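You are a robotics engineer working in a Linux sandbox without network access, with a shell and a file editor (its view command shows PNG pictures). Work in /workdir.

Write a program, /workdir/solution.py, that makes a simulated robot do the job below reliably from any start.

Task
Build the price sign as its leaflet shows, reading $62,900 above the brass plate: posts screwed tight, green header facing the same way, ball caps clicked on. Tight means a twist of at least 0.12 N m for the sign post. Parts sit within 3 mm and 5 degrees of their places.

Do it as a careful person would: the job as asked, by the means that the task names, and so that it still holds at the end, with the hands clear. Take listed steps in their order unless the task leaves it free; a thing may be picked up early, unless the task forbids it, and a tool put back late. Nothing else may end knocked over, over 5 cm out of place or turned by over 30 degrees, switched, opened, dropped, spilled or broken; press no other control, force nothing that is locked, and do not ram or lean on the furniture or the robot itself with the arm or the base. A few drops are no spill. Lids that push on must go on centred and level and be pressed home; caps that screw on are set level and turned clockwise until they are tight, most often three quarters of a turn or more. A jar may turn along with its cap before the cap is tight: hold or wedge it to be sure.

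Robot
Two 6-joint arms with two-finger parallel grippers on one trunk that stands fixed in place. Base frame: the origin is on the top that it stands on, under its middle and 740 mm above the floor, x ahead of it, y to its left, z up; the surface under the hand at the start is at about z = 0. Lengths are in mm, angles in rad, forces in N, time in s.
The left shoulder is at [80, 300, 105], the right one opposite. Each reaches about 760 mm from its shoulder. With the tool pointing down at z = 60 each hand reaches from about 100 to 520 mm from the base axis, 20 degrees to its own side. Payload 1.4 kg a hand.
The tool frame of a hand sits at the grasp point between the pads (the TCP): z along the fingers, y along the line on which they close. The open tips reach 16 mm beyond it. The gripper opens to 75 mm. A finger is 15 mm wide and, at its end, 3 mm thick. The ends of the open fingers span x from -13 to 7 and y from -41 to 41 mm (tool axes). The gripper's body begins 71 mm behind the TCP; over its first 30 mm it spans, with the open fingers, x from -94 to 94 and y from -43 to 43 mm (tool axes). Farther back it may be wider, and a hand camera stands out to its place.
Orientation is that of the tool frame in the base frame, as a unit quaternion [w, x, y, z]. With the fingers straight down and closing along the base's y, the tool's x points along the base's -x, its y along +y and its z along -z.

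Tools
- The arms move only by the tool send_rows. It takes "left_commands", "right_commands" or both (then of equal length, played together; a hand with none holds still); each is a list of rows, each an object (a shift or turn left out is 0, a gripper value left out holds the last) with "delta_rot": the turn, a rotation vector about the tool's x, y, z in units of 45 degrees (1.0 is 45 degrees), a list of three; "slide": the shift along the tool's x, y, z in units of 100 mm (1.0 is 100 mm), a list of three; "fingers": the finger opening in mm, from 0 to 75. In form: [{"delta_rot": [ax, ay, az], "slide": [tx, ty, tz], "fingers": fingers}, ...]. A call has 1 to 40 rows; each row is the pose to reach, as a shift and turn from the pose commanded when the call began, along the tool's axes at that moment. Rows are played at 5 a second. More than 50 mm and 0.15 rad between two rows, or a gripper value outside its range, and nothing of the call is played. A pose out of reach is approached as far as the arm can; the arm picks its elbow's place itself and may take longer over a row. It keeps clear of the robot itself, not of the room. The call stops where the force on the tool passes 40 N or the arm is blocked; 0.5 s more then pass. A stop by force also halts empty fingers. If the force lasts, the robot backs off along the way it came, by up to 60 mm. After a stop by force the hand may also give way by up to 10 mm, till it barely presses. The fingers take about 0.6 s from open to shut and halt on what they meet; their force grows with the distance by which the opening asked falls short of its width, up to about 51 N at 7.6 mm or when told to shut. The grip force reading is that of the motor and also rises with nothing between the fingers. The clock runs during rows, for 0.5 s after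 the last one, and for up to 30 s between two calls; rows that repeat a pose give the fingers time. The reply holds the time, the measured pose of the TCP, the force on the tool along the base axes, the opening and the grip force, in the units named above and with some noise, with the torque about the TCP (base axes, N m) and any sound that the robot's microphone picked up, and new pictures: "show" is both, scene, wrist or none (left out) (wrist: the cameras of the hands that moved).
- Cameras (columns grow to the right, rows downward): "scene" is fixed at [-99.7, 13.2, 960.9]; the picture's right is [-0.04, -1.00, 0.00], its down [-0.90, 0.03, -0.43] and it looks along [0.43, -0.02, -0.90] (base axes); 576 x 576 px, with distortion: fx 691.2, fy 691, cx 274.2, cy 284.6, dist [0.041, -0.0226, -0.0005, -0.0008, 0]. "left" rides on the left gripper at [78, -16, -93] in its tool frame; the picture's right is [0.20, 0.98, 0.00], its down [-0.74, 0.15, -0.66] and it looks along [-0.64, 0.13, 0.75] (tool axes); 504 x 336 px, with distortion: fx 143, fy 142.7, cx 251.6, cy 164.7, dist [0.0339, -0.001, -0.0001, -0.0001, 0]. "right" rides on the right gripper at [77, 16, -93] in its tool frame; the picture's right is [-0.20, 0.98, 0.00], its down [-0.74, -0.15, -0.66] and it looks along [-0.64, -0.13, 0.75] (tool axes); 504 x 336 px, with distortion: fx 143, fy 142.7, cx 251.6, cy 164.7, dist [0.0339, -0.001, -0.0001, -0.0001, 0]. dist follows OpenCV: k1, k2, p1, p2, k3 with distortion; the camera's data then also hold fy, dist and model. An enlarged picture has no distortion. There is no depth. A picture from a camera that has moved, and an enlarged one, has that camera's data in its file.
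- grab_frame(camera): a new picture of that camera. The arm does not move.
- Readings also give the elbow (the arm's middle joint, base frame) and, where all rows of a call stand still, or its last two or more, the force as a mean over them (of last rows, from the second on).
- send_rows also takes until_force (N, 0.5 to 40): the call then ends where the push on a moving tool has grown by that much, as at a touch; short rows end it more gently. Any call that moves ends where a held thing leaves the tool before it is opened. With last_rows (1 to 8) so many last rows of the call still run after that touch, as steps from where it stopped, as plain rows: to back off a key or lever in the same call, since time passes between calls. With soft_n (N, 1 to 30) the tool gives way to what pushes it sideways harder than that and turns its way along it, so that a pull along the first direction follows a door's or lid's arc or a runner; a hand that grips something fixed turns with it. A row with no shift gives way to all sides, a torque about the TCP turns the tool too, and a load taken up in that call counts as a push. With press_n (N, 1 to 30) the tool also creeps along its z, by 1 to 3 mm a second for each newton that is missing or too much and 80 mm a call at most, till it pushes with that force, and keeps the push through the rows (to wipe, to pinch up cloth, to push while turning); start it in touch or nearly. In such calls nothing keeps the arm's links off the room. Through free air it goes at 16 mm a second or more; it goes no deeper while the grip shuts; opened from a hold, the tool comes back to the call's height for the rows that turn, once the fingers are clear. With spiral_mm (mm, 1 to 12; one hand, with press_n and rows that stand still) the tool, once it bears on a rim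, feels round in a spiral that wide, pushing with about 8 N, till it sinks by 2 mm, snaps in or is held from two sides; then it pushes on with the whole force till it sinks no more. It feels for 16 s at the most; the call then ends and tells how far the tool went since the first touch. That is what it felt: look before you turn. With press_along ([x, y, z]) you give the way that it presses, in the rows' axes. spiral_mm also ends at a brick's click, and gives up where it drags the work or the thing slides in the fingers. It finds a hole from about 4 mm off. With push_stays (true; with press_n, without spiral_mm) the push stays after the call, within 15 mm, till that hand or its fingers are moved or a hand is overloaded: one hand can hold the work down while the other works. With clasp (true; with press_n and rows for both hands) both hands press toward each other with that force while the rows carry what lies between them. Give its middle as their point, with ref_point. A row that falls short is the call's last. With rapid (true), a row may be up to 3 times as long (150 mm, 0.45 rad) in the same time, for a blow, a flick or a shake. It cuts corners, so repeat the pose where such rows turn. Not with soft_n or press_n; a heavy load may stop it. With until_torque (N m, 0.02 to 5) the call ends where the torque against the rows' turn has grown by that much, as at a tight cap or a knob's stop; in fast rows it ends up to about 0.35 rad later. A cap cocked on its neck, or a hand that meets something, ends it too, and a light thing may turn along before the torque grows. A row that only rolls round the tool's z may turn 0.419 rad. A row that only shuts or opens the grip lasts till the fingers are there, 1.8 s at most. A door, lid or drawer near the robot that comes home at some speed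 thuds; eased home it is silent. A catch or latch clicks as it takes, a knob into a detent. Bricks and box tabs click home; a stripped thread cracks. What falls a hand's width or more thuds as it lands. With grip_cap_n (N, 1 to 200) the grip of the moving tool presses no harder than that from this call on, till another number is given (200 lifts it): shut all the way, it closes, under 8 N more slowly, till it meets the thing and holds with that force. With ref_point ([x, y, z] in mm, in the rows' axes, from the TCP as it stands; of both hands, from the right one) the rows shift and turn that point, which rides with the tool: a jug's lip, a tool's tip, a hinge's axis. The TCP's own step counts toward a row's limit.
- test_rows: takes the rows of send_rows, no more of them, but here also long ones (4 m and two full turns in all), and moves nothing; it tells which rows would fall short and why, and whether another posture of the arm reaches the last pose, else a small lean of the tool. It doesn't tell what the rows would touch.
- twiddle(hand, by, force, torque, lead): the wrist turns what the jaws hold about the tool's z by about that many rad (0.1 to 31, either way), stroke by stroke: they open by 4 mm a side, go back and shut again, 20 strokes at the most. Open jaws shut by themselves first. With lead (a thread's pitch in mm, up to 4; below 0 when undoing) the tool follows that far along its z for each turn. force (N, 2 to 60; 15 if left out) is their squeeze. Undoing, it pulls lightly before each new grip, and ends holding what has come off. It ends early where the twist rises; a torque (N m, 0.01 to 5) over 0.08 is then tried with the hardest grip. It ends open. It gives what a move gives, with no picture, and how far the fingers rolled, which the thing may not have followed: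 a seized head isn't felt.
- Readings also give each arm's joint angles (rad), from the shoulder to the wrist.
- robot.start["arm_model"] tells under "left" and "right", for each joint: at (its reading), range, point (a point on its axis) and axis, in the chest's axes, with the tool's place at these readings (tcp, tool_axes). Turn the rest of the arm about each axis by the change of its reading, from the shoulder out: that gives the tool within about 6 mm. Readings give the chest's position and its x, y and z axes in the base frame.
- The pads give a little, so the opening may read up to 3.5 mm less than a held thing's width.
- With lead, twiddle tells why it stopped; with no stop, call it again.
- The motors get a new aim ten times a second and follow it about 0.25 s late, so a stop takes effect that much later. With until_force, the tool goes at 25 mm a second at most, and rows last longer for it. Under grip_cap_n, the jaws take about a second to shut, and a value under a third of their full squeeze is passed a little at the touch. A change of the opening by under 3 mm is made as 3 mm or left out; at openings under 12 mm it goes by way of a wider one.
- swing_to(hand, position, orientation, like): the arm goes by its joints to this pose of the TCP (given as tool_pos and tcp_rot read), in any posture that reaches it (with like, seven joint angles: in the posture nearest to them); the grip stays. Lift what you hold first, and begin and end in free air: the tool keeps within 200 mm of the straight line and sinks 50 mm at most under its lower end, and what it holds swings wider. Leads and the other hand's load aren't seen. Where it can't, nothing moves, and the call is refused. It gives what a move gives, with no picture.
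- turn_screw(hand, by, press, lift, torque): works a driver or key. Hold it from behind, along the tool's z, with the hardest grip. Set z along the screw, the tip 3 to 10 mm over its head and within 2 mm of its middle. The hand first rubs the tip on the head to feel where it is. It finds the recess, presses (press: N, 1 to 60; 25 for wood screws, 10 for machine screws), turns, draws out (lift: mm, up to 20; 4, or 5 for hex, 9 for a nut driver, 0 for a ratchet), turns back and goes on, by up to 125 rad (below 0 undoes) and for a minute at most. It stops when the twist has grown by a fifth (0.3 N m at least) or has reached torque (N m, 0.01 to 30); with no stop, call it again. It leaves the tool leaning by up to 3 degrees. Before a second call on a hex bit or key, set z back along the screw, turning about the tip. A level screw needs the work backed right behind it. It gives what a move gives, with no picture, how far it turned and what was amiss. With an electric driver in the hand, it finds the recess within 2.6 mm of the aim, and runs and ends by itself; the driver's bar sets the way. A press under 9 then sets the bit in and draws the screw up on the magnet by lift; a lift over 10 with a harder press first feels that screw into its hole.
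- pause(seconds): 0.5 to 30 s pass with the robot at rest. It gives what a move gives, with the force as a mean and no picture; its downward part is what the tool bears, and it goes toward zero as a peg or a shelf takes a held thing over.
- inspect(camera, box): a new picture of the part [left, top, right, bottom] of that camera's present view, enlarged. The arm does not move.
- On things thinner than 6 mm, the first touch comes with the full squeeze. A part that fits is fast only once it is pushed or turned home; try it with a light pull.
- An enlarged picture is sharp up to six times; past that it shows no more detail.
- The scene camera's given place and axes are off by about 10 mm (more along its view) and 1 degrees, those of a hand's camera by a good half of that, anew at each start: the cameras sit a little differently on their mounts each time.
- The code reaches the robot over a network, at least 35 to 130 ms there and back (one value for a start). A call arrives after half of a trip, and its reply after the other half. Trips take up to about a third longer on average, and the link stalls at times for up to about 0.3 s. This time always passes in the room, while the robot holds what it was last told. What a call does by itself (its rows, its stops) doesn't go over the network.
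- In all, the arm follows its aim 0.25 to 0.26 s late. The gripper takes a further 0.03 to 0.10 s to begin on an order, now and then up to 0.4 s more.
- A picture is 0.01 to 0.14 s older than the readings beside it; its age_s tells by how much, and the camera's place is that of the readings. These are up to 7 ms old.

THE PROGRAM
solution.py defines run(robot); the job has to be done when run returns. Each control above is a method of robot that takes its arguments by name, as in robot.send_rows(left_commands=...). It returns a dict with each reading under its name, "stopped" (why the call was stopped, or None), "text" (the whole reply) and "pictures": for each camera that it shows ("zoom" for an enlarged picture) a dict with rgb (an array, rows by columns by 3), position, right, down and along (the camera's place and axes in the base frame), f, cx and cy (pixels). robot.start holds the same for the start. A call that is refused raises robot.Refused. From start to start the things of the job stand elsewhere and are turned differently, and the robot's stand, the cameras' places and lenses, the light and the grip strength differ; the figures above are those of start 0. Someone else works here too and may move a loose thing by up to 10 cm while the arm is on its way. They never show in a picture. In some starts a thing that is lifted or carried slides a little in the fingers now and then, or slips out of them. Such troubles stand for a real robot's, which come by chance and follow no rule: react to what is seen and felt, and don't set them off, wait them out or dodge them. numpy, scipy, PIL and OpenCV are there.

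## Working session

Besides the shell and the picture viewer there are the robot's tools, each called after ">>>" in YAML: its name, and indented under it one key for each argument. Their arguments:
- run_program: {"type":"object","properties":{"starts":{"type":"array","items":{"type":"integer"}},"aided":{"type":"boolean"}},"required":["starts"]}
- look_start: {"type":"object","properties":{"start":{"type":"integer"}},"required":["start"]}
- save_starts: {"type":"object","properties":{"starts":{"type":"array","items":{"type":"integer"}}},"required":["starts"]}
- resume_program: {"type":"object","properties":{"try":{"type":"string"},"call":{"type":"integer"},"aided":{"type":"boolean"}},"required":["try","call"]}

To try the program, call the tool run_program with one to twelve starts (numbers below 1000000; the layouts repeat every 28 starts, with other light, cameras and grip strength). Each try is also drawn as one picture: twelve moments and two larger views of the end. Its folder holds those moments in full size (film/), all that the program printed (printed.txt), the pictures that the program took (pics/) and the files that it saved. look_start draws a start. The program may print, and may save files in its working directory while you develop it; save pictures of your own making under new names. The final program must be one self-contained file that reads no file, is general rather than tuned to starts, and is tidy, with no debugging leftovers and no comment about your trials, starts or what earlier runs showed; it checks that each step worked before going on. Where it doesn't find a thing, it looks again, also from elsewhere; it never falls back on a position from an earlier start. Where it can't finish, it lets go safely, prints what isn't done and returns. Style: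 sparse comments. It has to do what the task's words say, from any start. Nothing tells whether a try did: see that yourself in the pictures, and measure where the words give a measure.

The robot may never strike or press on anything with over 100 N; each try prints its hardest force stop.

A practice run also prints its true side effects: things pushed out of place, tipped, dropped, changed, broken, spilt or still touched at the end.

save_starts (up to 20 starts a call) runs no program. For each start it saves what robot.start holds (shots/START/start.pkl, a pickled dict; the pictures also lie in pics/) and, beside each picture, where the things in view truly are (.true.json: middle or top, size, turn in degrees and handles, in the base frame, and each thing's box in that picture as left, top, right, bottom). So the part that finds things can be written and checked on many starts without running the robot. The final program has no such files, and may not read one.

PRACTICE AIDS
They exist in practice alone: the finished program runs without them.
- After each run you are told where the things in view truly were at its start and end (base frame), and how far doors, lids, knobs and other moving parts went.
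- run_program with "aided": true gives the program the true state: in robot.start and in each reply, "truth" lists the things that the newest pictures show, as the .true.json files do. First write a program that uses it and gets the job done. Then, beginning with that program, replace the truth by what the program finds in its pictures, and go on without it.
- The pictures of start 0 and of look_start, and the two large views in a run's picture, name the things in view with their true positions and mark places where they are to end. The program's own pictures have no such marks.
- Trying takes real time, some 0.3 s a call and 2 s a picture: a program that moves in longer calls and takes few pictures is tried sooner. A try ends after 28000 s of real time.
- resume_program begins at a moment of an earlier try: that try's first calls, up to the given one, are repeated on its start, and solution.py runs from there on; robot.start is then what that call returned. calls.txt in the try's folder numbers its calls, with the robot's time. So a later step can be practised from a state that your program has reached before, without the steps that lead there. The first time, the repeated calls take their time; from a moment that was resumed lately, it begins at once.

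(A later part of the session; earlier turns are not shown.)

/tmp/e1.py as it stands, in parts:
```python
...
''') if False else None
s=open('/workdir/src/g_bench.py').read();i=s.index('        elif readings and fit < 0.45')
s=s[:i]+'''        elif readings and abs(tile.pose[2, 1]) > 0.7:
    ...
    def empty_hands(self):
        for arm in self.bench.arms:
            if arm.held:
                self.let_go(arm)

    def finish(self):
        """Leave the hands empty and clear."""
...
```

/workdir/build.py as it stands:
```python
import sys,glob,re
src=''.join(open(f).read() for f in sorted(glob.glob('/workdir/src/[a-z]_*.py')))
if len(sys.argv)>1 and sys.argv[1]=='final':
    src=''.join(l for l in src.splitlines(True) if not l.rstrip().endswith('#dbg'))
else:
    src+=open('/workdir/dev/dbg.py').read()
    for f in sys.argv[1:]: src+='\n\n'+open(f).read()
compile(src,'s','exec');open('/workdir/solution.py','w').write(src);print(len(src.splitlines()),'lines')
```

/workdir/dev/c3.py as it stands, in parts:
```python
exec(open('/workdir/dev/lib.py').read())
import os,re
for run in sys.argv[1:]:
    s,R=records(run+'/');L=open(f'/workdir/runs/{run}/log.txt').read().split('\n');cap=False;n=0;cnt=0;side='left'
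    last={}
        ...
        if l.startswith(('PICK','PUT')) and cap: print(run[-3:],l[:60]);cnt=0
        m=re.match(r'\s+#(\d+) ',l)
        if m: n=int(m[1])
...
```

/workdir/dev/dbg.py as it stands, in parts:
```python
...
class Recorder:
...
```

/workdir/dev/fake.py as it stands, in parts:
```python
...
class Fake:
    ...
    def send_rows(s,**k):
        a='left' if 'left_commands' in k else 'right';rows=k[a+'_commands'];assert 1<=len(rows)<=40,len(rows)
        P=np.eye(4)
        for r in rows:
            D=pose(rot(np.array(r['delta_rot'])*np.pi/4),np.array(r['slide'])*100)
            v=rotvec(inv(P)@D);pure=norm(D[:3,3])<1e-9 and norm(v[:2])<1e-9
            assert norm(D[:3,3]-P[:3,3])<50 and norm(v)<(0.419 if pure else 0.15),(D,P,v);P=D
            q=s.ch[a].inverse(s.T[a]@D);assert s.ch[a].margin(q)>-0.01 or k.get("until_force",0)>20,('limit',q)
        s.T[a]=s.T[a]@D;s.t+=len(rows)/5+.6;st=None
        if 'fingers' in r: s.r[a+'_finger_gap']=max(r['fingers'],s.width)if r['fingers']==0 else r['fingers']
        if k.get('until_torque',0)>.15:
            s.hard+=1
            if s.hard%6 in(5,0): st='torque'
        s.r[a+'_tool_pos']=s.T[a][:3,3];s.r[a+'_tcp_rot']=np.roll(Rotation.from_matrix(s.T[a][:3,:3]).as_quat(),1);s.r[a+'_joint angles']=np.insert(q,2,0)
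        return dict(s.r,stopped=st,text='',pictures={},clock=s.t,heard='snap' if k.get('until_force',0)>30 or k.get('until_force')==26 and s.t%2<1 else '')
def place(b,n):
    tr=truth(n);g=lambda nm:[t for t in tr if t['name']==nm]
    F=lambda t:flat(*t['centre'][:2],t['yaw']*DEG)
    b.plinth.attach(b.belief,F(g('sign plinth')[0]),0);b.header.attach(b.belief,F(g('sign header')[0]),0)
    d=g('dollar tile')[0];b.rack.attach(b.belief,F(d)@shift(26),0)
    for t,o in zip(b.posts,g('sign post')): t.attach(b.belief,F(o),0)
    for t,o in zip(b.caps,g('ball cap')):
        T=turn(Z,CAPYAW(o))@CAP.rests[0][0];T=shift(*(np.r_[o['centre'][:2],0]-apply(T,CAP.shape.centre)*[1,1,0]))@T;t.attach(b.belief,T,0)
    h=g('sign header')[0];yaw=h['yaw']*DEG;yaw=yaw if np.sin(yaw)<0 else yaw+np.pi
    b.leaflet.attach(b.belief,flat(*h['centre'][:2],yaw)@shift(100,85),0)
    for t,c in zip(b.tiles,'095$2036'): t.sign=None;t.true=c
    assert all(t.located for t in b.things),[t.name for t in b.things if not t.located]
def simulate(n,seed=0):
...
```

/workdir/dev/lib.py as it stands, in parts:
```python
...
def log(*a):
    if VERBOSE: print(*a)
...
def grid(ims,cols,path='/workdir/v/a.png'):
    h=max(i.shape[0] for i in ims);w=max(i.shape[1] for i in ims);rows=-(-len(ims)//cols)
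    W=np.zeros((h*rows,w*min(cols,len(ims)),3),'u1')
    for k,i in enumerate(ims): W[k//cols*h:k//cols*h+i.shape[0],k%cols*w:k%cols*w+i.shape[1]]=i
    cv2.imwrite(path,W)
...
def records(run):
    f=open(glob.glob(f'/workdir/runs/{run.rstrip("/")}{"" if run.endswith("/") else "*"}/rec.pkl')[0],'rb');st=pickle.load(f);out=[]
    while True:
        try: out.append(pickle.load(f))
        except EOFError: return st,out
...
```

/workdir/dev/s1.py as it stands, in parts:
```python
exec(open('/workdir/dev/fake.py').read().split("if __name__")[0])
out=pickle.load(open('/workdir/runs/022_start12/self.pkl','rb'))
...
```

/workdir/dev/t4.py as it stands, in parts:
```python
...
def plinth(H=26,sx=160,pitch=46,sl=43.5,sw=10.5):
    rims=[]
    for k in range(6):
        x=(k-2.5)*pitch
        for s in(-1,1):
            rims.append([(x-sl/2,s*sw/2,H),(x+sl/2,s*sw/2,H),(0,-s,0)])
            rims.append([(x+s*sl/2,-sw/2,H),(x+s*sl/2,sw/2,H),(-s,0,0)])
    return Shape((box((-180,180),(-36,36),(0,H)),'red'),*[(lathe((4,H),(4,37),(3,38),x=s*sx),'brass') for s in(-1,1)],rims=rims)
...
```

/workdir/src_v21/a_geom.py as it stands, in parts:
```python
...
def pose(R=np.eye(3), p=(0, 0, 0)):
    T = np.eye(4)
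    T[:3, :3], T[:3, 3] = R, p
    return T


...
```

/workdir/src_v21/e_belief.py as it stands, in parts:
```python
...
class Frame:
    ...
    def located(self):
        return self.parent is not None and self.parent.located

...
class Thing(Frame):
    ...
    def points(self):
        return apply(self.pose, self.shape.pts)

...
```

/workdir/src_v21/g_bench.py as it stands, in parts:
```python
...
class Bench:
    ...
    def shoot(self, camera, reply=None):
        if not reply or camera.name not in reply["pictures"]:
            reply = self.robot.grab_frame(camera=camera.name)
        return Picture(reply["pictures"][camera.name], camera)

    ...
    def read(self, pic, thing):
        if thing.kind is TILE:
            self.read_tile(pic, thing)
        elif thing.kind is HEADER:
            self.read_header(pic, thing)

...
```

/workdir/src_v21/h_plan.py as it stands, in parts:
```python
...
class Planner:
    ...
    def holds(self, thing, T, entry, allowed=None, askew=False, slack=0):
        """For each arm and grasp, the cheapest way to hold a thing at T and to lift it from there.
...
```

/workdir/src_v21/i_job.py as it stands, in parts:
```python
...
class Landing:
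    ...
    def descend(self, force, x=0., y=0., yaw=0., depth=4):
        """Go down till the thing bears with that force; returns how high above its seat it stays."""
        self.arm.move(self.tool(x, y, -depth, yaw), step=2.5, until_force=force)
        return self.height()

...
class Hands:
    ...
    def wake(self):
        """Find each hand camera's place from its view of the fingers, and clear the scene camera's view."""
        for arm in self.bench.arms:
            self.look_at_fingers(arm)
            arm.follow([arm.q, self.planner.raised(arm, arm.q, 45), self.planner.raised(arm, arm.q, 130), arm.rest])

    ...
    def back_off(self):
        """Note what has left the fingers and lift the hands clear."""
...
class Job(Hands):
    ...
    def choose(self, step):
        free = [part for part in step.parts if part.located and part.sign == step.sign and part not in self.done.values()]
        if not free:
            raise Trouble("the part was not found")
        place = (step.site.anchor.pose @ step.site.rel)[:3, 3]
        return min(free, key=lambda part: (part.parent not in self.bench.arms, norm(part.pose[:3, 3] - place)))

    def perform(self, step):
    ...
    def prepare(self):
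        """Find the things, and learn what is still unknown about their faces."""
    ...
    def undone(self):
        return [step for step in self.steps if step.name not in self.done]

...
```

```bash
cd /workdir && cat > dev/ed.py <<'EOF'
def _p(f): return '/workdir/src/'+f+('' if f.endswith('.py') else '.py')
def sub(f,a,b):
    f=_p(f);s=open(f).read(); assert s.count(a)==1,(f,a,s.count(a)); open(f,'w').write(s.replace(a,b))
def between_(f,a,z,b):
    f=_p(f);s=open(f).read(); i=s.index(a); j=s.index(z,i) if z else len(s); open(f,'w').write(s[:i]+b+s[j:])
EOF
python3 /tmp/e1.py && python3 build.py && grep -n "OPENING\|PUSH\|heard\|within_job" src/*.py | cut -c1-150
```

```text
2256 lines
src/f_arm.py:40:        heard = str(reply.get("heard", ""))
src/f_arm.py:41:        self.snapped = "snap" in heard or self.snapped and "pop" not in heard
src/i_job.py:461:        """Press a cap home with a fresh, straight grip, unless it was heard to snap on."""
```

```bash
cd /workdir && cat > /tmp/e2.py <<'EOF'
exec(open('/workdir/dev/ed.py').read())
sub('g_bench','''        across = [thing.pose[1, 3] for thing in self.things if thing.parent is self.belief and not thing.site]
        self.sides = np.array([min([self.sides[0], *np.subtract(across, 80)]), max([self.sides[1], *np.add(across, 80)])])
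''','''        across = [thing.pose[1, 3] + side for thing in self.located() for side in (-80, 80)
                  if not thing.site and thing.parent not in self.arms]
        self.sides = min(*self.sides, *across), max(*self.sides, *across)
''')
sub('g_bench','self.sides = np.array([-320., 320.])','self.sides = -320, 320')
EOF
python3 /tmp/e2.py
python3 - <<'EOF'
s=open('/workdir/dev/fake.py').read()
s=s.replace("def place(b,n):","""Landing.sinks_to=lambda s,slack:s.descend(6)<slack
def _home(arm,cap): arm.snapped=arm.pose[2,2]<-.55
Job.press_home=staticmethod(_home)
def place(b,n):""").replace(",heard='snap' if k.get('until_force',0)>30 or k.get('until_force')==26 and s.t%2<1 else ''","")
s=s.replace("    truey=","    b.sides=min(-320,min(t.pose[1,3] for t in b.things)-80),max(320,max(t.pose[1,3] for t in b.things)+80)\n    truey=")
open('/workdir/dev/fake.py','w').write(s)
EOF
cat > dev/d1.py <<'EOF'
DROPS = {"tile": 1., "post": 0., "cap": 0., "header": 0.}
LAST = 6


class Dropper:
    """Practice only: lets the held thing go in the middle of a carry."""
    def __init__(self, robot):
        self.robot, self.start, self.Refused, self.armed = robot, robot.start, robot.Refused, None

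    def __getattr__(self, name):
        return getattr(self.robot, name)

    def send_rows(self, **kw):
        key = "left_commands" if "left_commands" in kw else "right_commands"
        if not self.armed:
            return self.robot.send_rows(**kw)
        n, width = self.armed
        rows = [dict(r) for r in kw[key]]
        n = min(n, len(rows) - 2)
        self.armed = None
        for r in rows[n:]:
            r["fingers"] = width + 14
        self.robot.send_rows(**{key: rows[:n + 3]})
        reply = dict(self.robot.send_rows(**{key: [{"fingers": 0}] * 3}))
        reply["stopped"] = "forced drop"
        return reply


def run(robot):
    robot = Dropper(Recorder(robot))
    job = Job(robot)
    dice = np.random.default_rng(int(abs(robot.start["left_tool_pos"][2]) * 10))
    travel, dropped = job.travel, set()

    def travel2(arm, goal, *a, **k):
        t = arm.held
        if t and id(t) not in dropped:
            dropped.add(id(t))
            if dice.uniform() < DROPS[t.name]:
                robot.armed = int(dice.integers(1, 7)), arm.gap
        return travel(arm, goal, *a, **k)

    job.travel = travel2
    job.wake()
    job.prepare()
    calibrate = job.calibrate
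    job.calibrate = lambda arm: None
    for step in job.steps[:LAST]:
        log("STEP", step.name)
        for attempt in range(6):
            try:
                if attempt:
                    job.back_off()
                    if attempt > 2:
                        job.empty_hands()
                    job.prepare()
                job.perform(step)
                print(step.name, "ok", attempt)
                break
            except (Trouble, robot.Refused) as trouble:
                log("TROUBLE", trouble)
                if "forced" not in str(trouble):
                    print(" ", str(trouble)[:70])
            except Exception:
                traceback.print_exc()
                break
        else:
            print(step.name, "FAILED")
        job.back_off()
        job.empty_hands()
    job.finish()
EOF
(python3 dev/fake.py "[0,1,3,12,20,22,24]" > v/o1.txt 2>&1 &); python3 dev/fake.py "[2,4,5,6,7,8,9]" > v/o2.txt 2>&1; sleep 30; cat v/o1.txt v/o2.txt | cut -c1-200
```

```text
0 tL1 tR5 tR6 tL1 tR6 tL3 pL0 pR0 hR10 cL8 cR4 sim 582 cpu 28
1 tR6 tR0 tR0 tR6 tR0 tR8 tR0 tL5 tR6 tR1 pR0 pL0 hL3 hL8 cL6 cL10 cL6 sim 827 cpu 79
3 tR6 tR6 tR6 tL1 tR5 tL1 pL0 pR0 hR10 cL11 cR6 cR8 sim 630 cpu 43
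12 tR6 tR0 tR6 tR0 tL5 tL5 tR6 tR1 pR0 pL0 hL9 hL10 cR8 cL20 cL6 sim 732 cpu 42
20 tR6 tR5 tR5 tL1 tR5 tL1 pL1 pL0 pR0 hR10 cL10 cR6 cR6 sim 610 cpu 41
22 tR6 tR6 tR6 tL0 tR5 tL3 pL0 pR0 hR3 hL1 cL8 cR6 cR14 cR6 sim 675 cpu 66
2 cR10 tL1 tR6 tR6 tL0 tR5 tL1 pL0 pR0 hL3 cL5 cL9 cR8 sim 658 cpu 37
4 tL1 tR6 tR6 tL1 tR6 tL3 pL0 pR0 hR10 cL11 cL5 cR5 sim 604 cpu 29
5 tL1 tR6 tR6 tL1 tR6 tL1 pL0 pR0 hL3 cR9 cR21 cR5 sim 646 cpu 44
Setback with 5 steps done: no way was found to bring the tile to its place
Setback with 5 steps done: no way was found to bring the tile to its place
Setback with 5 steps done: no way was found to bring the tile to its place
Setback with 5 steps done: no way was found to bring the tile to its place
Setback with 5 steps done: no way was found to bring the tile to its place
Setback with 5 steps done: no way was found to bring the tile to its place
Setback with 5 steps done: no way was found to bring the tile to its place
Setback with 5 steps done: no way was found to bring the tile to its place
6 tL1 tR5 tR6 tL3 tR6 sim 537 cpu 30
7 tL1 tR6 tR6 tL1 tR5 tL1 pL0 pR0 hR10 cL5 cR14 cR8 sim 618 cpu 38
8 tR6 tR0 tR5 tR8 tR0 tR5 tR0 tL5 pR0 pL0 hR10 hL10 cR6 cL5 sim 713 cpu 47
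9 cR10 tL0 tR0 tR0 tR6 tR0 tL5 tL5 tL1 tL5 pR0 pL0 hR2 hR3 cR8 cL10 sim 745 cpu 45
```

```bash
cd /workdir && cat > dev/g1.py <<'EOF'
exec(open('/workdir/dev/fake.py').read().split("if __name__")[0])
import builtins;pr=print;print=lambda *a,**k:None
J=simulate(6);print=pr;b=J.bench;P=J.planner
st=J.undone()[0];t=J.choose(st);print(t.pose[:3,3],t.parent is b.rack,[a.held for a in b.arms],b.sides,[len(a.barred) for a in b.arms])
f=lambda h:{(a.name[0],k):round(v.cost,1) for (a,k),v in h.items()}
print(f(P.holds(t,t.pose,12,askew=True)));T=st.site.anchor.pose@st.site.rel;print(T[:3,3],f(P.holds(t,T,13.5,st.site.grasps)),b.plinth.pose,b.rack.pose)
print([(x.pose[:3,3].round(),x.name) for x in b.things[3:8]])
EOF
python3 dev/g1.py 2>&1 | tail -20
```

```text
[345.69 214.15   5.  ] True [None, None] (-320, 320) [0, 0]
{('l', 0): np.float64(0.1), ('l', 1): np.float64(0.3), ('l', 2): np.float64(0.4), ('l', 3): np.float64(0.8), ('l', 4): np.float64(1.9), ('l', 5): np.float64(0.4), ('l', 6): np.float64(1.6), ('l', 7): np.float64(0.5), ('r', 10): np.float64(11.1)}
[ 228.9  -289.43   12.5 ] {} [[  -0.03    1.      0.    233.  ]
 [  -1.     -0.03    0.   -172.  ]
 [   0.      0.      1.      0.  ]
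 [   0.      0.      0.      1.  ]] [[  0.1    0.99   0.   364.72]
 [ -0.99   0.1    0.    33.14]
 [  0.     0.     1.     0.  ]
 [  0.     0.     0.     1.  ]]
[(array([454., 228.,   0.]), 'header'), (array([244., 150.,   0.]), 'post'), (array([ 365., -233.,    0.]), 'post'), (array([280., 201.,  10.]), 'cap'), (array([ 138., -127.,   10.]), 'cap')]
```

```bash
cd /workdir && cat > /tmp/e2.py <<'EOF'
exec(open('/workdir/dev/ed.py').read())
sub('g_bench','''        across = [thing.pose[1, 3] + side for thing in self.located() for side in (-80, 80)
                  if not thing.site and thing.parent not in self.arms]
        self.sides = min(*self.sides, *across), max(*self.sides, *across)
''','''        self.widen()

    def widen(self):
        """Let the job's area take in all things that were found."""
        across = np.vstack([thing.points() for thing in self.located() if not thing.site and thing.parent not in self.arms])[:, 1]
        self.sides = min(self.sides[0], across.min() - 65), max(self.sides[1], across.max() + 65)
''')
EOF
python3 /tmp/e2.py; sed -i 's/^    b.sides=min.*/    b.widen()/' dev/fake.py
(python3 dev/fake.py "[6,10,11,13,14,15,16]" > v/o1.txt 2>&1 &); python3 dev/fake.py "[17,18,19,21,23,25,26,27]" > v/o2.txt 2>&1; sleep 10; cat v/o1.txt v/o2.txt | cut -c1-200 | uniq
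```

```text
6 tL1 tR5 tR6 tL3 tR6 tL1 tR6 pL0 pR0 hL5 cR13 cL10 cL11 cR4 sim 731 cpu 80
10 tL1 tR6 tR6 tL0 tR6 tL1 pL0 pR0 hL2 hL3 cL8 cR10 sim 618 cpu 40
11 tL1 tR0 tR0 tR6 tL5 tL5 tL5 tL1 tL5 pR0 pL0 hR2 hL10 cR8 cL9 cR4 sim 762 cpu 70
13 tL0 tR6 tR6 tL0 tR5 tL1 pL0 pR0 hL9 hL3 cL5 cR9 sim 626 cpu 24
14 tL1 tR5 tR6 tL1 tR5 tL3 pL0 pR0 hL3 cL6 cR9 cL4 sim 629 cpu 62
15 tL0 tR5 tR6 tL1 tR5 tL3 pL0 pR0 hL7 hL3 cL8 cR7 cL4 sim 672 cpu 60
17 tL0 tR8 tL1 tL0 tR6 tL0 pL0 pR0 hL8 hL11 cL10 cR5 sim 615 cpu 35
18 tR6 tR5 tR5 tL1 tL1 tR5 pL0 pR0 hR0 hR10 cL8 cR14 cL4 sim 629 cpu 31
19 tL1 tR0 tR0 tR6 tR1 tL7 tL5 tL1 tL0 pR0 pL0 hL3 hR3 cR5 cL14 cL8 sim 743 cpu 61
21 tR6 tR6 tR5 tL1 tR5 tL1 pL0 pR0 hR7 hR10 cL8 cR10 cL6 sim 647 cpu 50
23 tL0 tL6 tR2 tR0 tL1 tL5 tL5 tL5 tL1 tL5 pR0 pL0 hR3 cR8 cL10 sim 716 cpu 32
25 tL1 tR0 tR0 tR6 tR0 tL0 tR1 tL7 tR5 tR1 pR0 pL0 hR3 cR13 cR4 cL10 cR6 sim 818 cpu 55
26 tR5 tR5 tR5 tL1 tR5 tL3 pL0 pR0 hR10 cL5 cR6 sim 574 cpu 27
27 tL1 tR6 tR6 tL0 tR6 tL1 pL0 pR0 hR10 cL7 cR12 cR8 sim 612 cpu 37
```

```bash
cd /workdir && python3 build.py dev/d1.py
```

```text
2333 lines
```

>>> run_program:
  starts: [85,108,86]
  aided: true

```text
start 85: the program ran to its end; ended at 3269 s after 1712 calls; force stops 0; side effects: none; picture: runs/023_start85/film.png
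truly, at the start (base frame, mm): sign plinth middle [197.0, 20.0, 19.0], turned 96.0 degrees; zero tile middle [372.0, 190.0, 38.0], turned -87.0 degrees; nine tile middle [375.0, 138.0, 38.0], turned -87.0 degrees; dollar tile middle [380.0, 34.0, 38.0], turned -87.0 degrees; two tile middle [383.0, -18.0, 38.0], turned -87.0 degrees; zero tile middle [385.0, -70.0, 38.0], turned -87.0 degrees; six tile middle [391.0, -173.0, 38.0], turned -87.0 degrees; sign header middle [452.0, 5.0, 40.0], turned -90.0 degrees; sign post middle [286.0, 195.0, 47.0], turned -65.0 degrees; sign post middle [399.0, -250.0, 47.0], turned -106.0 degrees; ball cap middle [506.0, 197.0, 12.0], turned -91.0 degrees; ball cap middle [293.0, -59.0, 12.0], turned -166.0 degrees; light bulb middle [420.0, 462.0, 38.0], turned -90.0 degrees; three tile middle [388.0, -121.0, 38.0], turned -87.0 degrees; five tile middle [377.0, 86.0, 38.0], turned -87.0 degrees; light bulb middle [420.0, 510.0, 38.0], turned -90.0 degrees
truly, at the end (base frame, mm): sign plinth middle [197.0, 20.0, 19.0], turned 96.0 degrees; zero tile middle [296.0, -280.0, 33.0], turned -179.0 degrees; nine tile middle [298.0, 61.0, 21.0], turned -12.0 degrees; dollar tile middle [342.0, 48.0, 21.0], turned 144.0 degrees; two tile middle [338.0, -104.0, 5.0], turned -176.0 degrees; zero tile middle [391.0, -69.0, 38.0], turned -87.0 degrees; six tile middle [322.0, -177.0, 5.0], turned -58.0 degrees; sign header middle [452.0, 5.0, 40.0], turned -90.0 degrees; sign post middle [285.0, 196.0, 47.0], turned -65.0 degrees; sign post middle [399.0, -250.0, 47.0], turned -106.0 degrees; ball cap middle [506.0, 197.0, 12.0], turned -91.0 degrees; ball cap middle [293.0, -59.0, 12.0], turned -166.0 degrees; reflector middle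 [285.0, 485.0, 20.0], turned -90.0 degrees; bulb block middle [420.0, 510.0, 9.0], turned -90.0 degrees
  the part was not found
  the part was not found
  the tile could not be read
  the part was not found
  the part was not found
tile 1 FAILED
  the part was not found
  the part was not found
  the part was not found
  the part was not found
  the part was not found
tile 2 FAILED
  no way was found to bring the tile to its place
  no way was found to bring the tile to its place
  no way was found to bring the tile to its place
  no way was found to bring the tile to its place
  no way was found to bring the tile to its place
tile 3 FAILED
  the part was not found
  the tile could not be read
  the tile could not be read
  the tile could not be read
  the tile could not be read
tile 4 FAILED
  the tile is not where it was
  there is no clear way for the arm
  no way was found to bring the tile to its place
  no way was found to bring the tile to its place
  no way was found to bring the tile to its place
tile 5 FAILED
  no way was found to bring the tile to its place
  no way was found to bring the tile to its place
  no way was found to bring the tile to its place
  no way was found to bring the tile to its place
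  no way was found to bring the tile to its place
  no way was found to bring the tile to its place
tile 6 FAILED

start 108: the program ran to its end; ended at 1458 s after 1119 calls; force stops 0; side effects: none; picture: runs/023_start108/film.png
truly, at the start (base frame, mm): sign plinth middle [171.0, -84.0, 19.0], turned 86.0 degrees; zero tile middle [344.0, 73.0, 38.0], turned -91.0 degrees; nine tile middle [343.0, 21.0, 38.0], turned -91.0 degrees; dollar tile middle [341.0, -83.0, 38.0], turned -91.0 degrees; two tile middle [340.0, -135.0, 38.0], turned -91.0 degrees; zero tile middle [339.0, -187.0, 38.0], turned -91.0 degrees; six tile middle [337.0, -291.0, 38.0], turned -91.0 degrees; sign header middle [431.0, -71.0, 40.0], turned 94.0 degrees; sign post middle [457.0, 140.0, 47.0], turned -79.0 degrees; sign post middle [365.0, -378.0, 47.0], turned -64.0 degrees; ball cap middle [126.0, 137.0, 12.0], turned -44.0 degrees; ball cap middle [274.0, -180.0, 12.0], turned 147.0 degrees; light bulb middle [420.0, 362.0, 38.0], turned -90.0 degrees; three tile middle [338.0, -239.0, 38.0], turned -91.0 degrees; light bulb middle [420.0, 410.0, 38.0], turned -90.0 degrees; bulb block middle [420.0, 410.0, 9.0], turned -90.0 degrees
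truly, at the end (base frame, mm): sign plinth middle [171.0, -84.0, 19.0], turned 86.0 degrees; zero tile middle [314.0, 215.0, 33.0], turned 149.0 degrees; nine tile middle [173.0, -61.0, 45.0], turned 86.0 degrees; dollar tile middle [164.0, -202.0, 45.0], turned 86.0 degrees; two tile middle [277.0, -183.0, 5.0], turned 19.0 degrees; zero tile middle [293.0, -183.0, 14.0], turned 0.0 degrees; six tile middle [133.0, -310.0, 5.0], turned -68.0 degrees; sign header middle [431.0, -71.0, 40.0], turned 94.0 degrees; sign post middle [457.0, 140.0, 47.0], turned -79.0 degrees; sign post middle [365.0, -378.0, 47.0], turned -64.0 degrees; ball cap middle [126.0, 137.0, 12.0], turned -44.0 degrees; ball cap middle [217.0, -216.0, 12.0], turned 23.0 degrees; lamp pan middle [305.0, 610.0, 15.0], turned -90.0 degrees; light bulb middle [420.0, 458.0, 38.0], turned -90.0 degrees; reflector middle [285.0, 385.0, 20.0], turned -90.0 degrees; light bulb middle [420.0, 410.0, 38.0], turned -90.0 degrees
  no way was found to bring the tile to its place
  no way was found to bring the tile to its place
  no way was found to bring the tile to its place
tile 1 ok 4
  no way was found to bring the tile to its place
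  no way was found to bring the tile to its place
  no way was found to bring the tile to its place
  no way was found to bring the tile to its place
  no way was found to bring the tile to its place
tile 2 FAILED
  no way was found to bring the tile to its place
  no way was found to bring the tile to its place
  no way was found to bring the tile to its place
  no way was found to bring the tile to its place
  no way was found to bring the tile to its place
tile 3 FAILED
  the left hand was stopped: stopped in row 3 (left hand): the force on 
tile 4 ok 2
  the tile could not be read
  no way was found to bring the tile to its place
  no way was found to bring the tile to its place
  no way was found to bring the tile to its place
tile 5 FAILED
  no way was found to bring the tile to its place
  no way was found to bring the tile to its place
  no way was found to bring the tile to its place
  no way was found to bring the tile to its place
  no way was found to bring the tile to its place
  no way was found to bring the tile to its place
tile 6 FAILED

start 86: the program ran to its end; ended at 3403 s after 2179 calls; force stops 1, the hardest at 40 N; side effects: none; picture: runs/023_start86/film.png
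truly, at the start (base frame, mm): sign plinth middle [239.0, 18.0, 19.0], turned -98.0 degrees; zero tile middle [354.0, 169.0, 38.0], turned -89.0 degrees; nine tile middle [355.0, 117.0, 38.0], turned -89.0 degrees; dollar tile middle [357.0, 13.0, 38.0], turned -89.0 degrees; two tile middle [358.0, -39.0, 38.0], turned -89.0 degrees; zero tile middle [359.0, -91.0, 38.0], turned -89.0 degrees; six tile middle [360.0, -195.0, 38.0], turned -89.0 degrees; sign header middle [449.0, 58.0, 40.0], turned -90.0 degrees; sign post middle [223.0, 240.0, 47.0], turned -114.0 degrees; sign post middle [353.0, -306.0, 47.0], turned -65.0 degrees; ball cap middle [482.0, 341.0, 12.0], turned -4.0 degrees; ball cap middle [235.0, -221.0, 12.0], turned -139.0 degrees; three tile middle [359.0, -143.0, 38.0], turned -89.0 degrees; light bulb middle [420.0, 462.0, 38.0], turned -90.0 degrees; light bulb middle [420.0, 510.0, 38.0], turned -90.0 degrees; bulb block middle [420.0, 510.0, 9.0], turned -90.0 degrees
truly, at the end (base frame, mm): sign plinth middle [239.0, 18.0, 19.0], turned -98.0 degrees; zero tile middle [402.0, 112.0, 12.0], turned -179.0 degrees; nine tile middle [315.0, 79.0, 27.0], turned -120.0 degrees; dollar tile middle [310.0, 105.0, 13.0], turned -10.0 degrees; two tile middle [275.0, 110.0, 35.0], turned 174.0 degrees; zero tile middle [222.0, -99.0, 45.0], turned -98.0 degrees; six tile middle [207.0, -14.0, 31.0], turned -179.0 degrees; sign header middle [449.0, 58.0, 40.0], turned -90.0 degrees; sign post middle [223.0, 240.0, 47.0], turned -114.0 degrees; sign post middle [353.0, -306.0, 47.0], turned -65.0 degrees; ball cap middle [482.0, 341.0, 12.0], turned -4.0 degrees; ball cap middle [118.0, -45.0, 12.0], turned -160.0 degrees; reflector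 middle [285.0, 485.0, 20.0], turned -90.0 degrees; light bulb middle [420.0, 510.0, 38.0], turned -90.0 degrees; light bulb middle [420.0, 462.0, 38.0], turned -90.0 degrees; bulb block middle [420.0, 510.0, 9.0], turned -90.0 degrees
  no way was found to bring the tile to its place
  no way was found to bring the tile to its place
  no way was found to bring the tile to its place
  no way was found to bring the tile to its place
  no way was found to bring the tile to its place
tile 1 FAILED
  the part was not found
  the tile could not be read
  the tile could not be read
  the tile could not be read
  the tile could not be read
tile 2 FAILED
  the tile could not be read
  the tile could not be read
  the tile could not be read
  the tile could not be read
  the tile could not be read
tile 3 FAILED
  no way was found to bring the tile to its place
  no way was found to bring the tile to its place
  no way was found to bring the tile to its place
  no way was found to bring the tile to its place
  no way was found to bring the tile to its place
tile 4 FAILED
  the left hand was stopped: stopped in row 3 (left hand): the force on 
  no way was found to bring the tile to its place
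  no way was found to bring the tile to its place
  the tile is not where it was
tile 5 FAILED
  no way was found to bring the tile to its place
  no way was found to bring the tile to its place
  no way was found to bring the tile to its place
tile 6 ok 3
```

```bash
cd /workdir && ls runs/023_start85/film | tail -4 && cat > dev/d2.py <<'EOF'
exec(open('/workdir/dev/lib.py').read())
import re
# after each drop: the truth of tiles that are not upright, and what the finder made of it
for run in sys.argv[1:]:
    s,R=records(run+'/');L=open(f'/workdir/runs/{run}/log.txt').read().split('\n');n=0;known=[];seen=set()
    for l in L:
        m=re.match(r'\s+#(\d+) ',l)
        if m: n=int(m[1])
        if l.startswith('STEP'): print(run[-3:],l)
        if l.startswith('DROPPED'):
            for nm,k,r in R[n:n+14]:
                for t in (r.get('truth') or []) if isinstance(r,dict) and nm=='grab_frame' else []:
                    key=(t['name'],tuple(t['centre']))
                    if ('tile' in t['name'] and (t['tilt']>8 or abs(t['centre'][2]-41)>5) or 'post' in t['name'] and t['tilt']>8) and key not in known: known.append(key);print('   TRUE',n,t['name'],t['centre'],'yaw',t['yaw'],'tilt',t['tilt'])
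        if l.startswith(('small tile','PICK','PUT','TROUBLE')) and n>40:
            key=re.sub(r'[-\d.]+ ','',l)[:14]+l[-50:] if l.startswith('small') else l
            if key not in seen or l.startswith(('PICK','PUT')): print('    ',n,re.sub(' +',' ',l)[:90])
            seen.add(key)
EOF
python3 dev/d2.py 023_start108 | head -70
```

```text
08_2229s.png
09_2653s.png
10_2974s.png
11_3269s.png
108 STEP tile 1
     50 PICK tile $ left 1 [334.2 -81.8 5. ]
     64 PUT tile left [300. 210. 0.]
     66 TROUBLE the left arm was stopped: forced drop
   TRUE 66 dollar tile [245.0, -120.0, 5.0] yaw -34.0 tilt 90
     68 small tile 30035 0.88 [ 219. -147. 4.] [0.59 0.8 0. ] True
     97 PICK tile None left 11 [ 219.3 -147.4 4. ]
     109 PUT tile left [330. 210. 4.]
     143 PICK tile None left 47 [328.5 208.4 4. ]
     156 PUT tile left [300. 180. 4.]
     191 PICK tile None left 16 [299.7 179.3 4. ]
     204 PUT tile left [300. 180. 4.]
     237 PICK tile None left 16 [299. 179.2 4. ]
     250 PUT tile left [300. 180. 4.]
     283 PICK tile None left 16 [299.3 180.9 4. ]
     296 PUT tile left [300. 180. 4.]
     329 PICK tile None left 16 [298.7 180. 4. ]
     342 PUT tile left [300. 180. 4.]
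     375 PICK tile None left 16 [297.8 183.4 4. ]
     384 TROUBLE no way was found to bring the tile to its place
     400 small tile 35866 0.91 [301. 216. 4.] [ 0.86 -0.52 0. ] True
     431 PICK tile None left 16 [299.8 213.4 4. ]
     449 small tile 35725 0.91 [301. 210. 4.] [ 0.86 -0.52 0. ] True
     478 PICK tile None left 19 [356.9 173.4 4. ]
     490 PUT tile left [300. 210. 0.]
     516 PICK tile $ left 8 [299.9 209.8 0. ]
     528 PUT tile left [ 153.8 -202.5 12.5]
108 STEP tile 2
     552 PICK tile 6 right 0 [ 328.5 -290. 5. ]
     565 PUT tile right [ 155.8 -155.7 12.5]
     567 TROUBLE the right arm was stopped: forced drop
   TRUE 567 six tile [133.0, -310.0, 5.0] yaw -68.0 tilt 90
     568 small tile 28313 0.96 [ 522. -185. 4.] [ 0.05 -1. 0. ] True
108 STEP tile 3
     621 PICK tile 2 right 2 [ 330.8 -134.1 5. ]
     634 PUT tile right [ 159.2 -108.7 12.5]
   TRUE 636 two tile [302.0, -173.0, 21.0] yaw 26.0 tilt 90
     638 small tile 1189 0.11 [ 292. -170. 0.] [0. 0. 1.] True
     638 small tile 1464 0.12 [ 142. -289. 0.] [0. 0. 1.] True
     638 small tile 29172 0.95 [525. -75. 4.] [-0.05 -1. 0. ] True
108 STEP tile 4
     698 PICK tile 9 right 6 [333.2 22. 5.1]
     712 PUT tile right [ 328. -290. 5.]
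   TRUE 714 nine tile [252.0, 38.0, 5.0] yaw 16.0 tilt 90
     716 small tile 24067 0.66 [232. 69. 4.] [ 0.29 -0.96 0. ] True
     735 PICK tile 9 right 22 [250.8 5.6 4. ]
     752 PUT tile right [300. 180. 4.]
     775 PICK tile 9 left 14 [299.9 181. 4. ]
     780 TROUBLE the left hand was stopped: stopped in row 3 (left hand): the force on the tool cha
     782 small tile 25402 0.67 [326. 130. 4.] [0.52 0.86 0. ] True
     802 PICK tile 9 left 10 [326.7 130.1 4. ]
     815 PUT tile left [390. 210. 0.]
     837 PICK tile 9 left 6 [393.5 208.9 0. ]
     849 PUT tile left [162.1 -62. 12.5]
108 STEP tile 5
     874 PICK tile 0 right 6 [333.9 74. 5.1]
     887 PUT tile right [ 328.2 -290. 5. ]
   TRUE 889 zero tile [339.0, 90.0, 21.0] yaw -166.0 tilt 90
     891 small tile 36248 0.96 [320. 123. 20.] [ 0.24 -0.97 0. ] True
     924 PICK tile None left 19 [336. 58.7 20.1]
     937 PUT tile left [300. 210. 0.]
     967 TROUBLE the tile could not be read
     991 PICK tile 0 right 0 [ 329.9 -186.1 5. ]
     1004 PUT tile right [165. -14.9 12.5]
   TRUE 1006 zero tile [314.0, 215.0, 33.0] yaw 149.0 tilt 0
   TRUE 1006 two tile [277.0, -183.0, 5.0] yaw 19.0 tilt 90
   TRUE 1006 zero tile [293.0, -183.0, 14.0] yaw 0.0 tilt 90
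     1007 small tile 31297 0.96 [ 280. -154. 4.] [ 0. -1. 0.] True
108 STEP tile 6
```

```bash
cd /workdir && python3 dev/d2.py 023_start85 | cut -c1-80 | awk '!/PUT tile left \[300. 180/' | head -75
```

```text
t85 STEP tile 1
     64 PICK tile $ right 6 [383.1 33.4 5. ]
     77 PUT tile right [ 300. -240. 0.]
     79 TROUBLE the right arm was stopped: forced drop
   TRUE 79 dollar tile [342.0, 48.0, 21.0] yaw 144.0 tilt 90
     81 small tile 143 0.02 [362. 72. 16.] [0. 0. 1.] True
     93 small tile 957 0.08 [356. 56. 16.] [0. 0. 1.] True
     96 small tile 985 0.1 [360. 63. 16.] [0. 0. 1.] True
     111 small tile 0 0.0 [70. 0. 12.] [0. 0. 1.] False
     114 small tile 716 0.09 [355. 64. 0.] [0. 0. 1.] True
     118 TROUBLE the part was not found
     120 small tile 170 0.02 [362. 73. 16.] [0. 0. 1.] True
     131 small tile 297 0.04 [367. 55. 16.] [0. 0. 1.] True
     134 small tile 420 0.04 [360. 58. 16.] [0. 0. 1.] True
     139 small tile 0 0.0 [442. -11. 0.] [0. 0. 1.] True
     143 small tile 0 0.0 [401. 54. 16.] [0. 0. 1.] True
     149 small tile 64 0.02 [373. 60. 16.] [0. 0. 1.] True
     152 small tile 163 0.01 [372. 76. 63.] [-0.39 -0.36 -0.85] True
     155 small tile 0 0.0 [ 210. -120. 26.] [0. 0. 1.] True
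     155 small tile 472 0.09 [ 545. -249. 0.] [0. 0. 1.] True
     170 small tile 1044 0.09 [358. 61. 16.] [0. 0. 1.] True
     173 small tile 481 0.04 [363. 61. 16.] [0. 0. 1.] True
     180 small tile 0 0.0 [370. -17. 75.] [ 0.52 -0.86 0. ] True
     185 small tile 949 0.06 [360. 68. 16.] [0. 0. 1.] True
     185 small tile 4071 0.92 [566. -58. 4.] [ 0.15 -0.99 0. ] True
     185 small tile 3059 0.85 [ 565. -178. 4.] [ 0.24 -0.97 0. ] True
     185 small tile 3413 0.62 [ 521. -240. 0.] [0. 0. 1.] True
     198 TROUBLE the tile could not be read
     214 small tile 4880 0.97 [539. -63. 4.] [-0.05 -1. 0. ] True
     214 small tile 2076 0.47 [529. -73. 0.] [0. 0. 1.] True
     218 small tile 4817 0.85 [549. -63. 4.] [-0.15 -0.99 0. ] True
     229 small tile 4417 0.85 [ 577. -113. 4.] [-0.1 -1. 0. ] True
     229 small tile 2183 0.27 [ 545. -193. 0.] [0. 0. 1.] True
     229 small tile 4560 0.74 [572. -64. 4.] [ 0.15 -0.99 0. ] True
     229 small tile 3034 0.25 [548. -84. 0.] [0. 0. 1.] True
     235 small tile 4656 0.94 [ 550. -201. 4.] [ 0.05 -1. 0. ] True
     235 small tile 3060 0.63 [ 552. -203. 4.] [ 0. -1. 0.] True
     235 small tile 2730 0.48 [549. -49. 4.] [-0.15 -0.99 0. ] True
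     235 small tile 0 0.0 [471. -4. 41.] [ 0.09 0.94 -0.33] True
     241 small tile 6144 0.76 [ 518. -248. 0.] [0. 0. 1.] True
     254 small tile 6113 0.91 [553. -61. 4.] [-0.15 -0.99 0. ] True
     257 small tile 2190 0.61 [ 528. -244. 0.] [0. 0. 1.] True
     257 small tile 4518 0.84 [561. -60. 4.] [-0.15 -0.99 0. ] True
     257 small tile 92 0.02 [582. -62. 0.] [0. 0. 1.] True
     276 small tile 3818 0.54 [ 548. -209. 4.] [ 0.05 -1. 0. ] True
t85 STEP tile 2
     285 PICK tile 6 right 0 [ 393.6 -174.2 5.1]
     298 PUT tile right [206.2 -51. 12.5]
   TRUE 300 six tile [344.0, -151.0, 33.0] yaw -66.0 tilt 0
     302 small tile 0 0.0 [-26. 0. 5.] [0. 0. 1.] False
     302 small tile 177 0.02 [362. 73. 16.] [0. 0. 1.] True
     314 small tile 0 0 [-26. 0. 5.] [0. 0. 1.] False
     314 small tile 553 0.12 [ 564. -183. 4.] [-0.15 -0.99 0. ] True
     318 small tile 141 0.03 [ 419. -168. 19.] [-0.15 0.99 0.02] True
     318 small tile 493 0.04 [363. 61. 16.] [0. 0. 1.] True
     322 small tile 3298 0.6 [547. -52. 4.] [-0.15 -0.99 0. ] True
     327 small tile 0 0.0 [ 386. -120. 71.] [0. 0. 1.] True
     327 small tile 7571 0.99 [ 555. -174. 4.] [ 0.15 -0.99 0. ] True
     333 small tile 0 0.0 [ 430. -165. 0.] [0. 0. 1.] True
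     333 small tile 0 0.0 [496. -16. 0.] [0. 0. 1.] True
     338 small tile -46 -0.02 [-24. 0. 12.] [0. 0. 1.] False
     344 small tile 7004 0.99 [ 547. -242. 4.] [0.52 0.86 0. ] True
     344 small tile 3716 0.34 [ 570. -118. 4.] [0.24 0.97 0. ] True
     349 small tile 0 0.0 [ 412. -111. 16.] [0. 0. 1.] True
     349 small tile 468 0.08 [356. 61. 16.] [0. 0. 1.] True
     354 small tile 5923 0.85 [ 552. -198. 4.] [ 0. -1. 0.] True
     354 small tile 424 0.04 [ 364. -138. 0.] [0. 0. 1.] True
     358 small tile 169 0.02 [362. 73. 16.] [0. 0. 1.] True
     373 small tile 395 0.04 [ 377. -123. 16.] [0. 0. 1.] True
     373 small tile 1937 0.31 [544. -71. 4.] [0.92 0.38 0. ] True
     373 small tile 0 0.0 [484. -35. 18.] [-0.24 -0.97 0. ] True
     373 small tile 585 0.26 [361. 89. 0.] [0. 0. 1.] True
     373 small tile 488 0.11 [536. 71. 4.] [-0.15 -0.99 0. ] True
     382 small tile 198 0.19 [358. 83. 16.] [0. 0. 1.] True
     395 small tile 575 0.07 [ 404. -109. 71.] [0. 0. 1.] True
```

```bash
cd /workdir && cat mont.py | head -20; python3 - <<'EOF'
import cv2,glob
ims=[cv2.imread(sorted(glob.glob(f'/workdir/runs/023_start{n}/pics/*scene*.png'))[-1]) for n in (85,108,86)]
print([i.shape for i in ims])
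import numpy as np
cv2.imwrite('/workdir/v/a.png',np.hstack([cv2.resize(i[130:470,60:500],None,fx=1.4,fy=1.4,interpolation=cv2.INTER_CUBIC) for i in ims]))
EOF
```

```text
import sys
from PIL import Image, ImageDraw
def mont(files,out,cols=3,size=None):
    ims=[Image.open(f).convert('RGB') for f in files]
    if size: ims=[i.resize((size,int(i.height*size/i.width)),Image.LANCZOS) for i in ims]
    w=max(i.width for i in ims);h=max(i.height for i in ims)
    rows=(len(ims)+cols-1)//cols
    W=Image.new('RGB',(w*min(cols,len(ims)),h*rows))
    d=ImageDraw.Draw(W)
    for k,i in enumerate(ims):
        W.paste(i,((k%cols)*w,(k//cols)*h)); d.text(((k%cols)*w+3,(k//cols)*h+3),files[k].split('/')[-1],fill=(255,255,0))
    W.save(out)
if __name__=='__main__':
    mont(sys.argv[4:],sys.argv[1],int(sys.argv[2]),int(sys.argv[3]) or None)
[(576, 576, 3), (576, 576, 3), (576, 576, 3)]
```

```bash
cd /workdir && python3 - <<'EOF'
exec(open('/workdir/dev/lib.py').read())
ims=[]
for n in (85,108,86):
    s,R=records(f'023_start{n}/')
    im=[r for nm,k,r in R if nm=='grab_frame' and k['camera']=='scene'][-1]['pictures']['scene']['rgb']
    ims.append(cv2.resize(im[170:470,90:490,::-1],None,fx=1.6,fy=1.6,interpolation=cv2.INTER_CUBIC))
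grid(ims,3)
EOF
```

```text
(no output)
```

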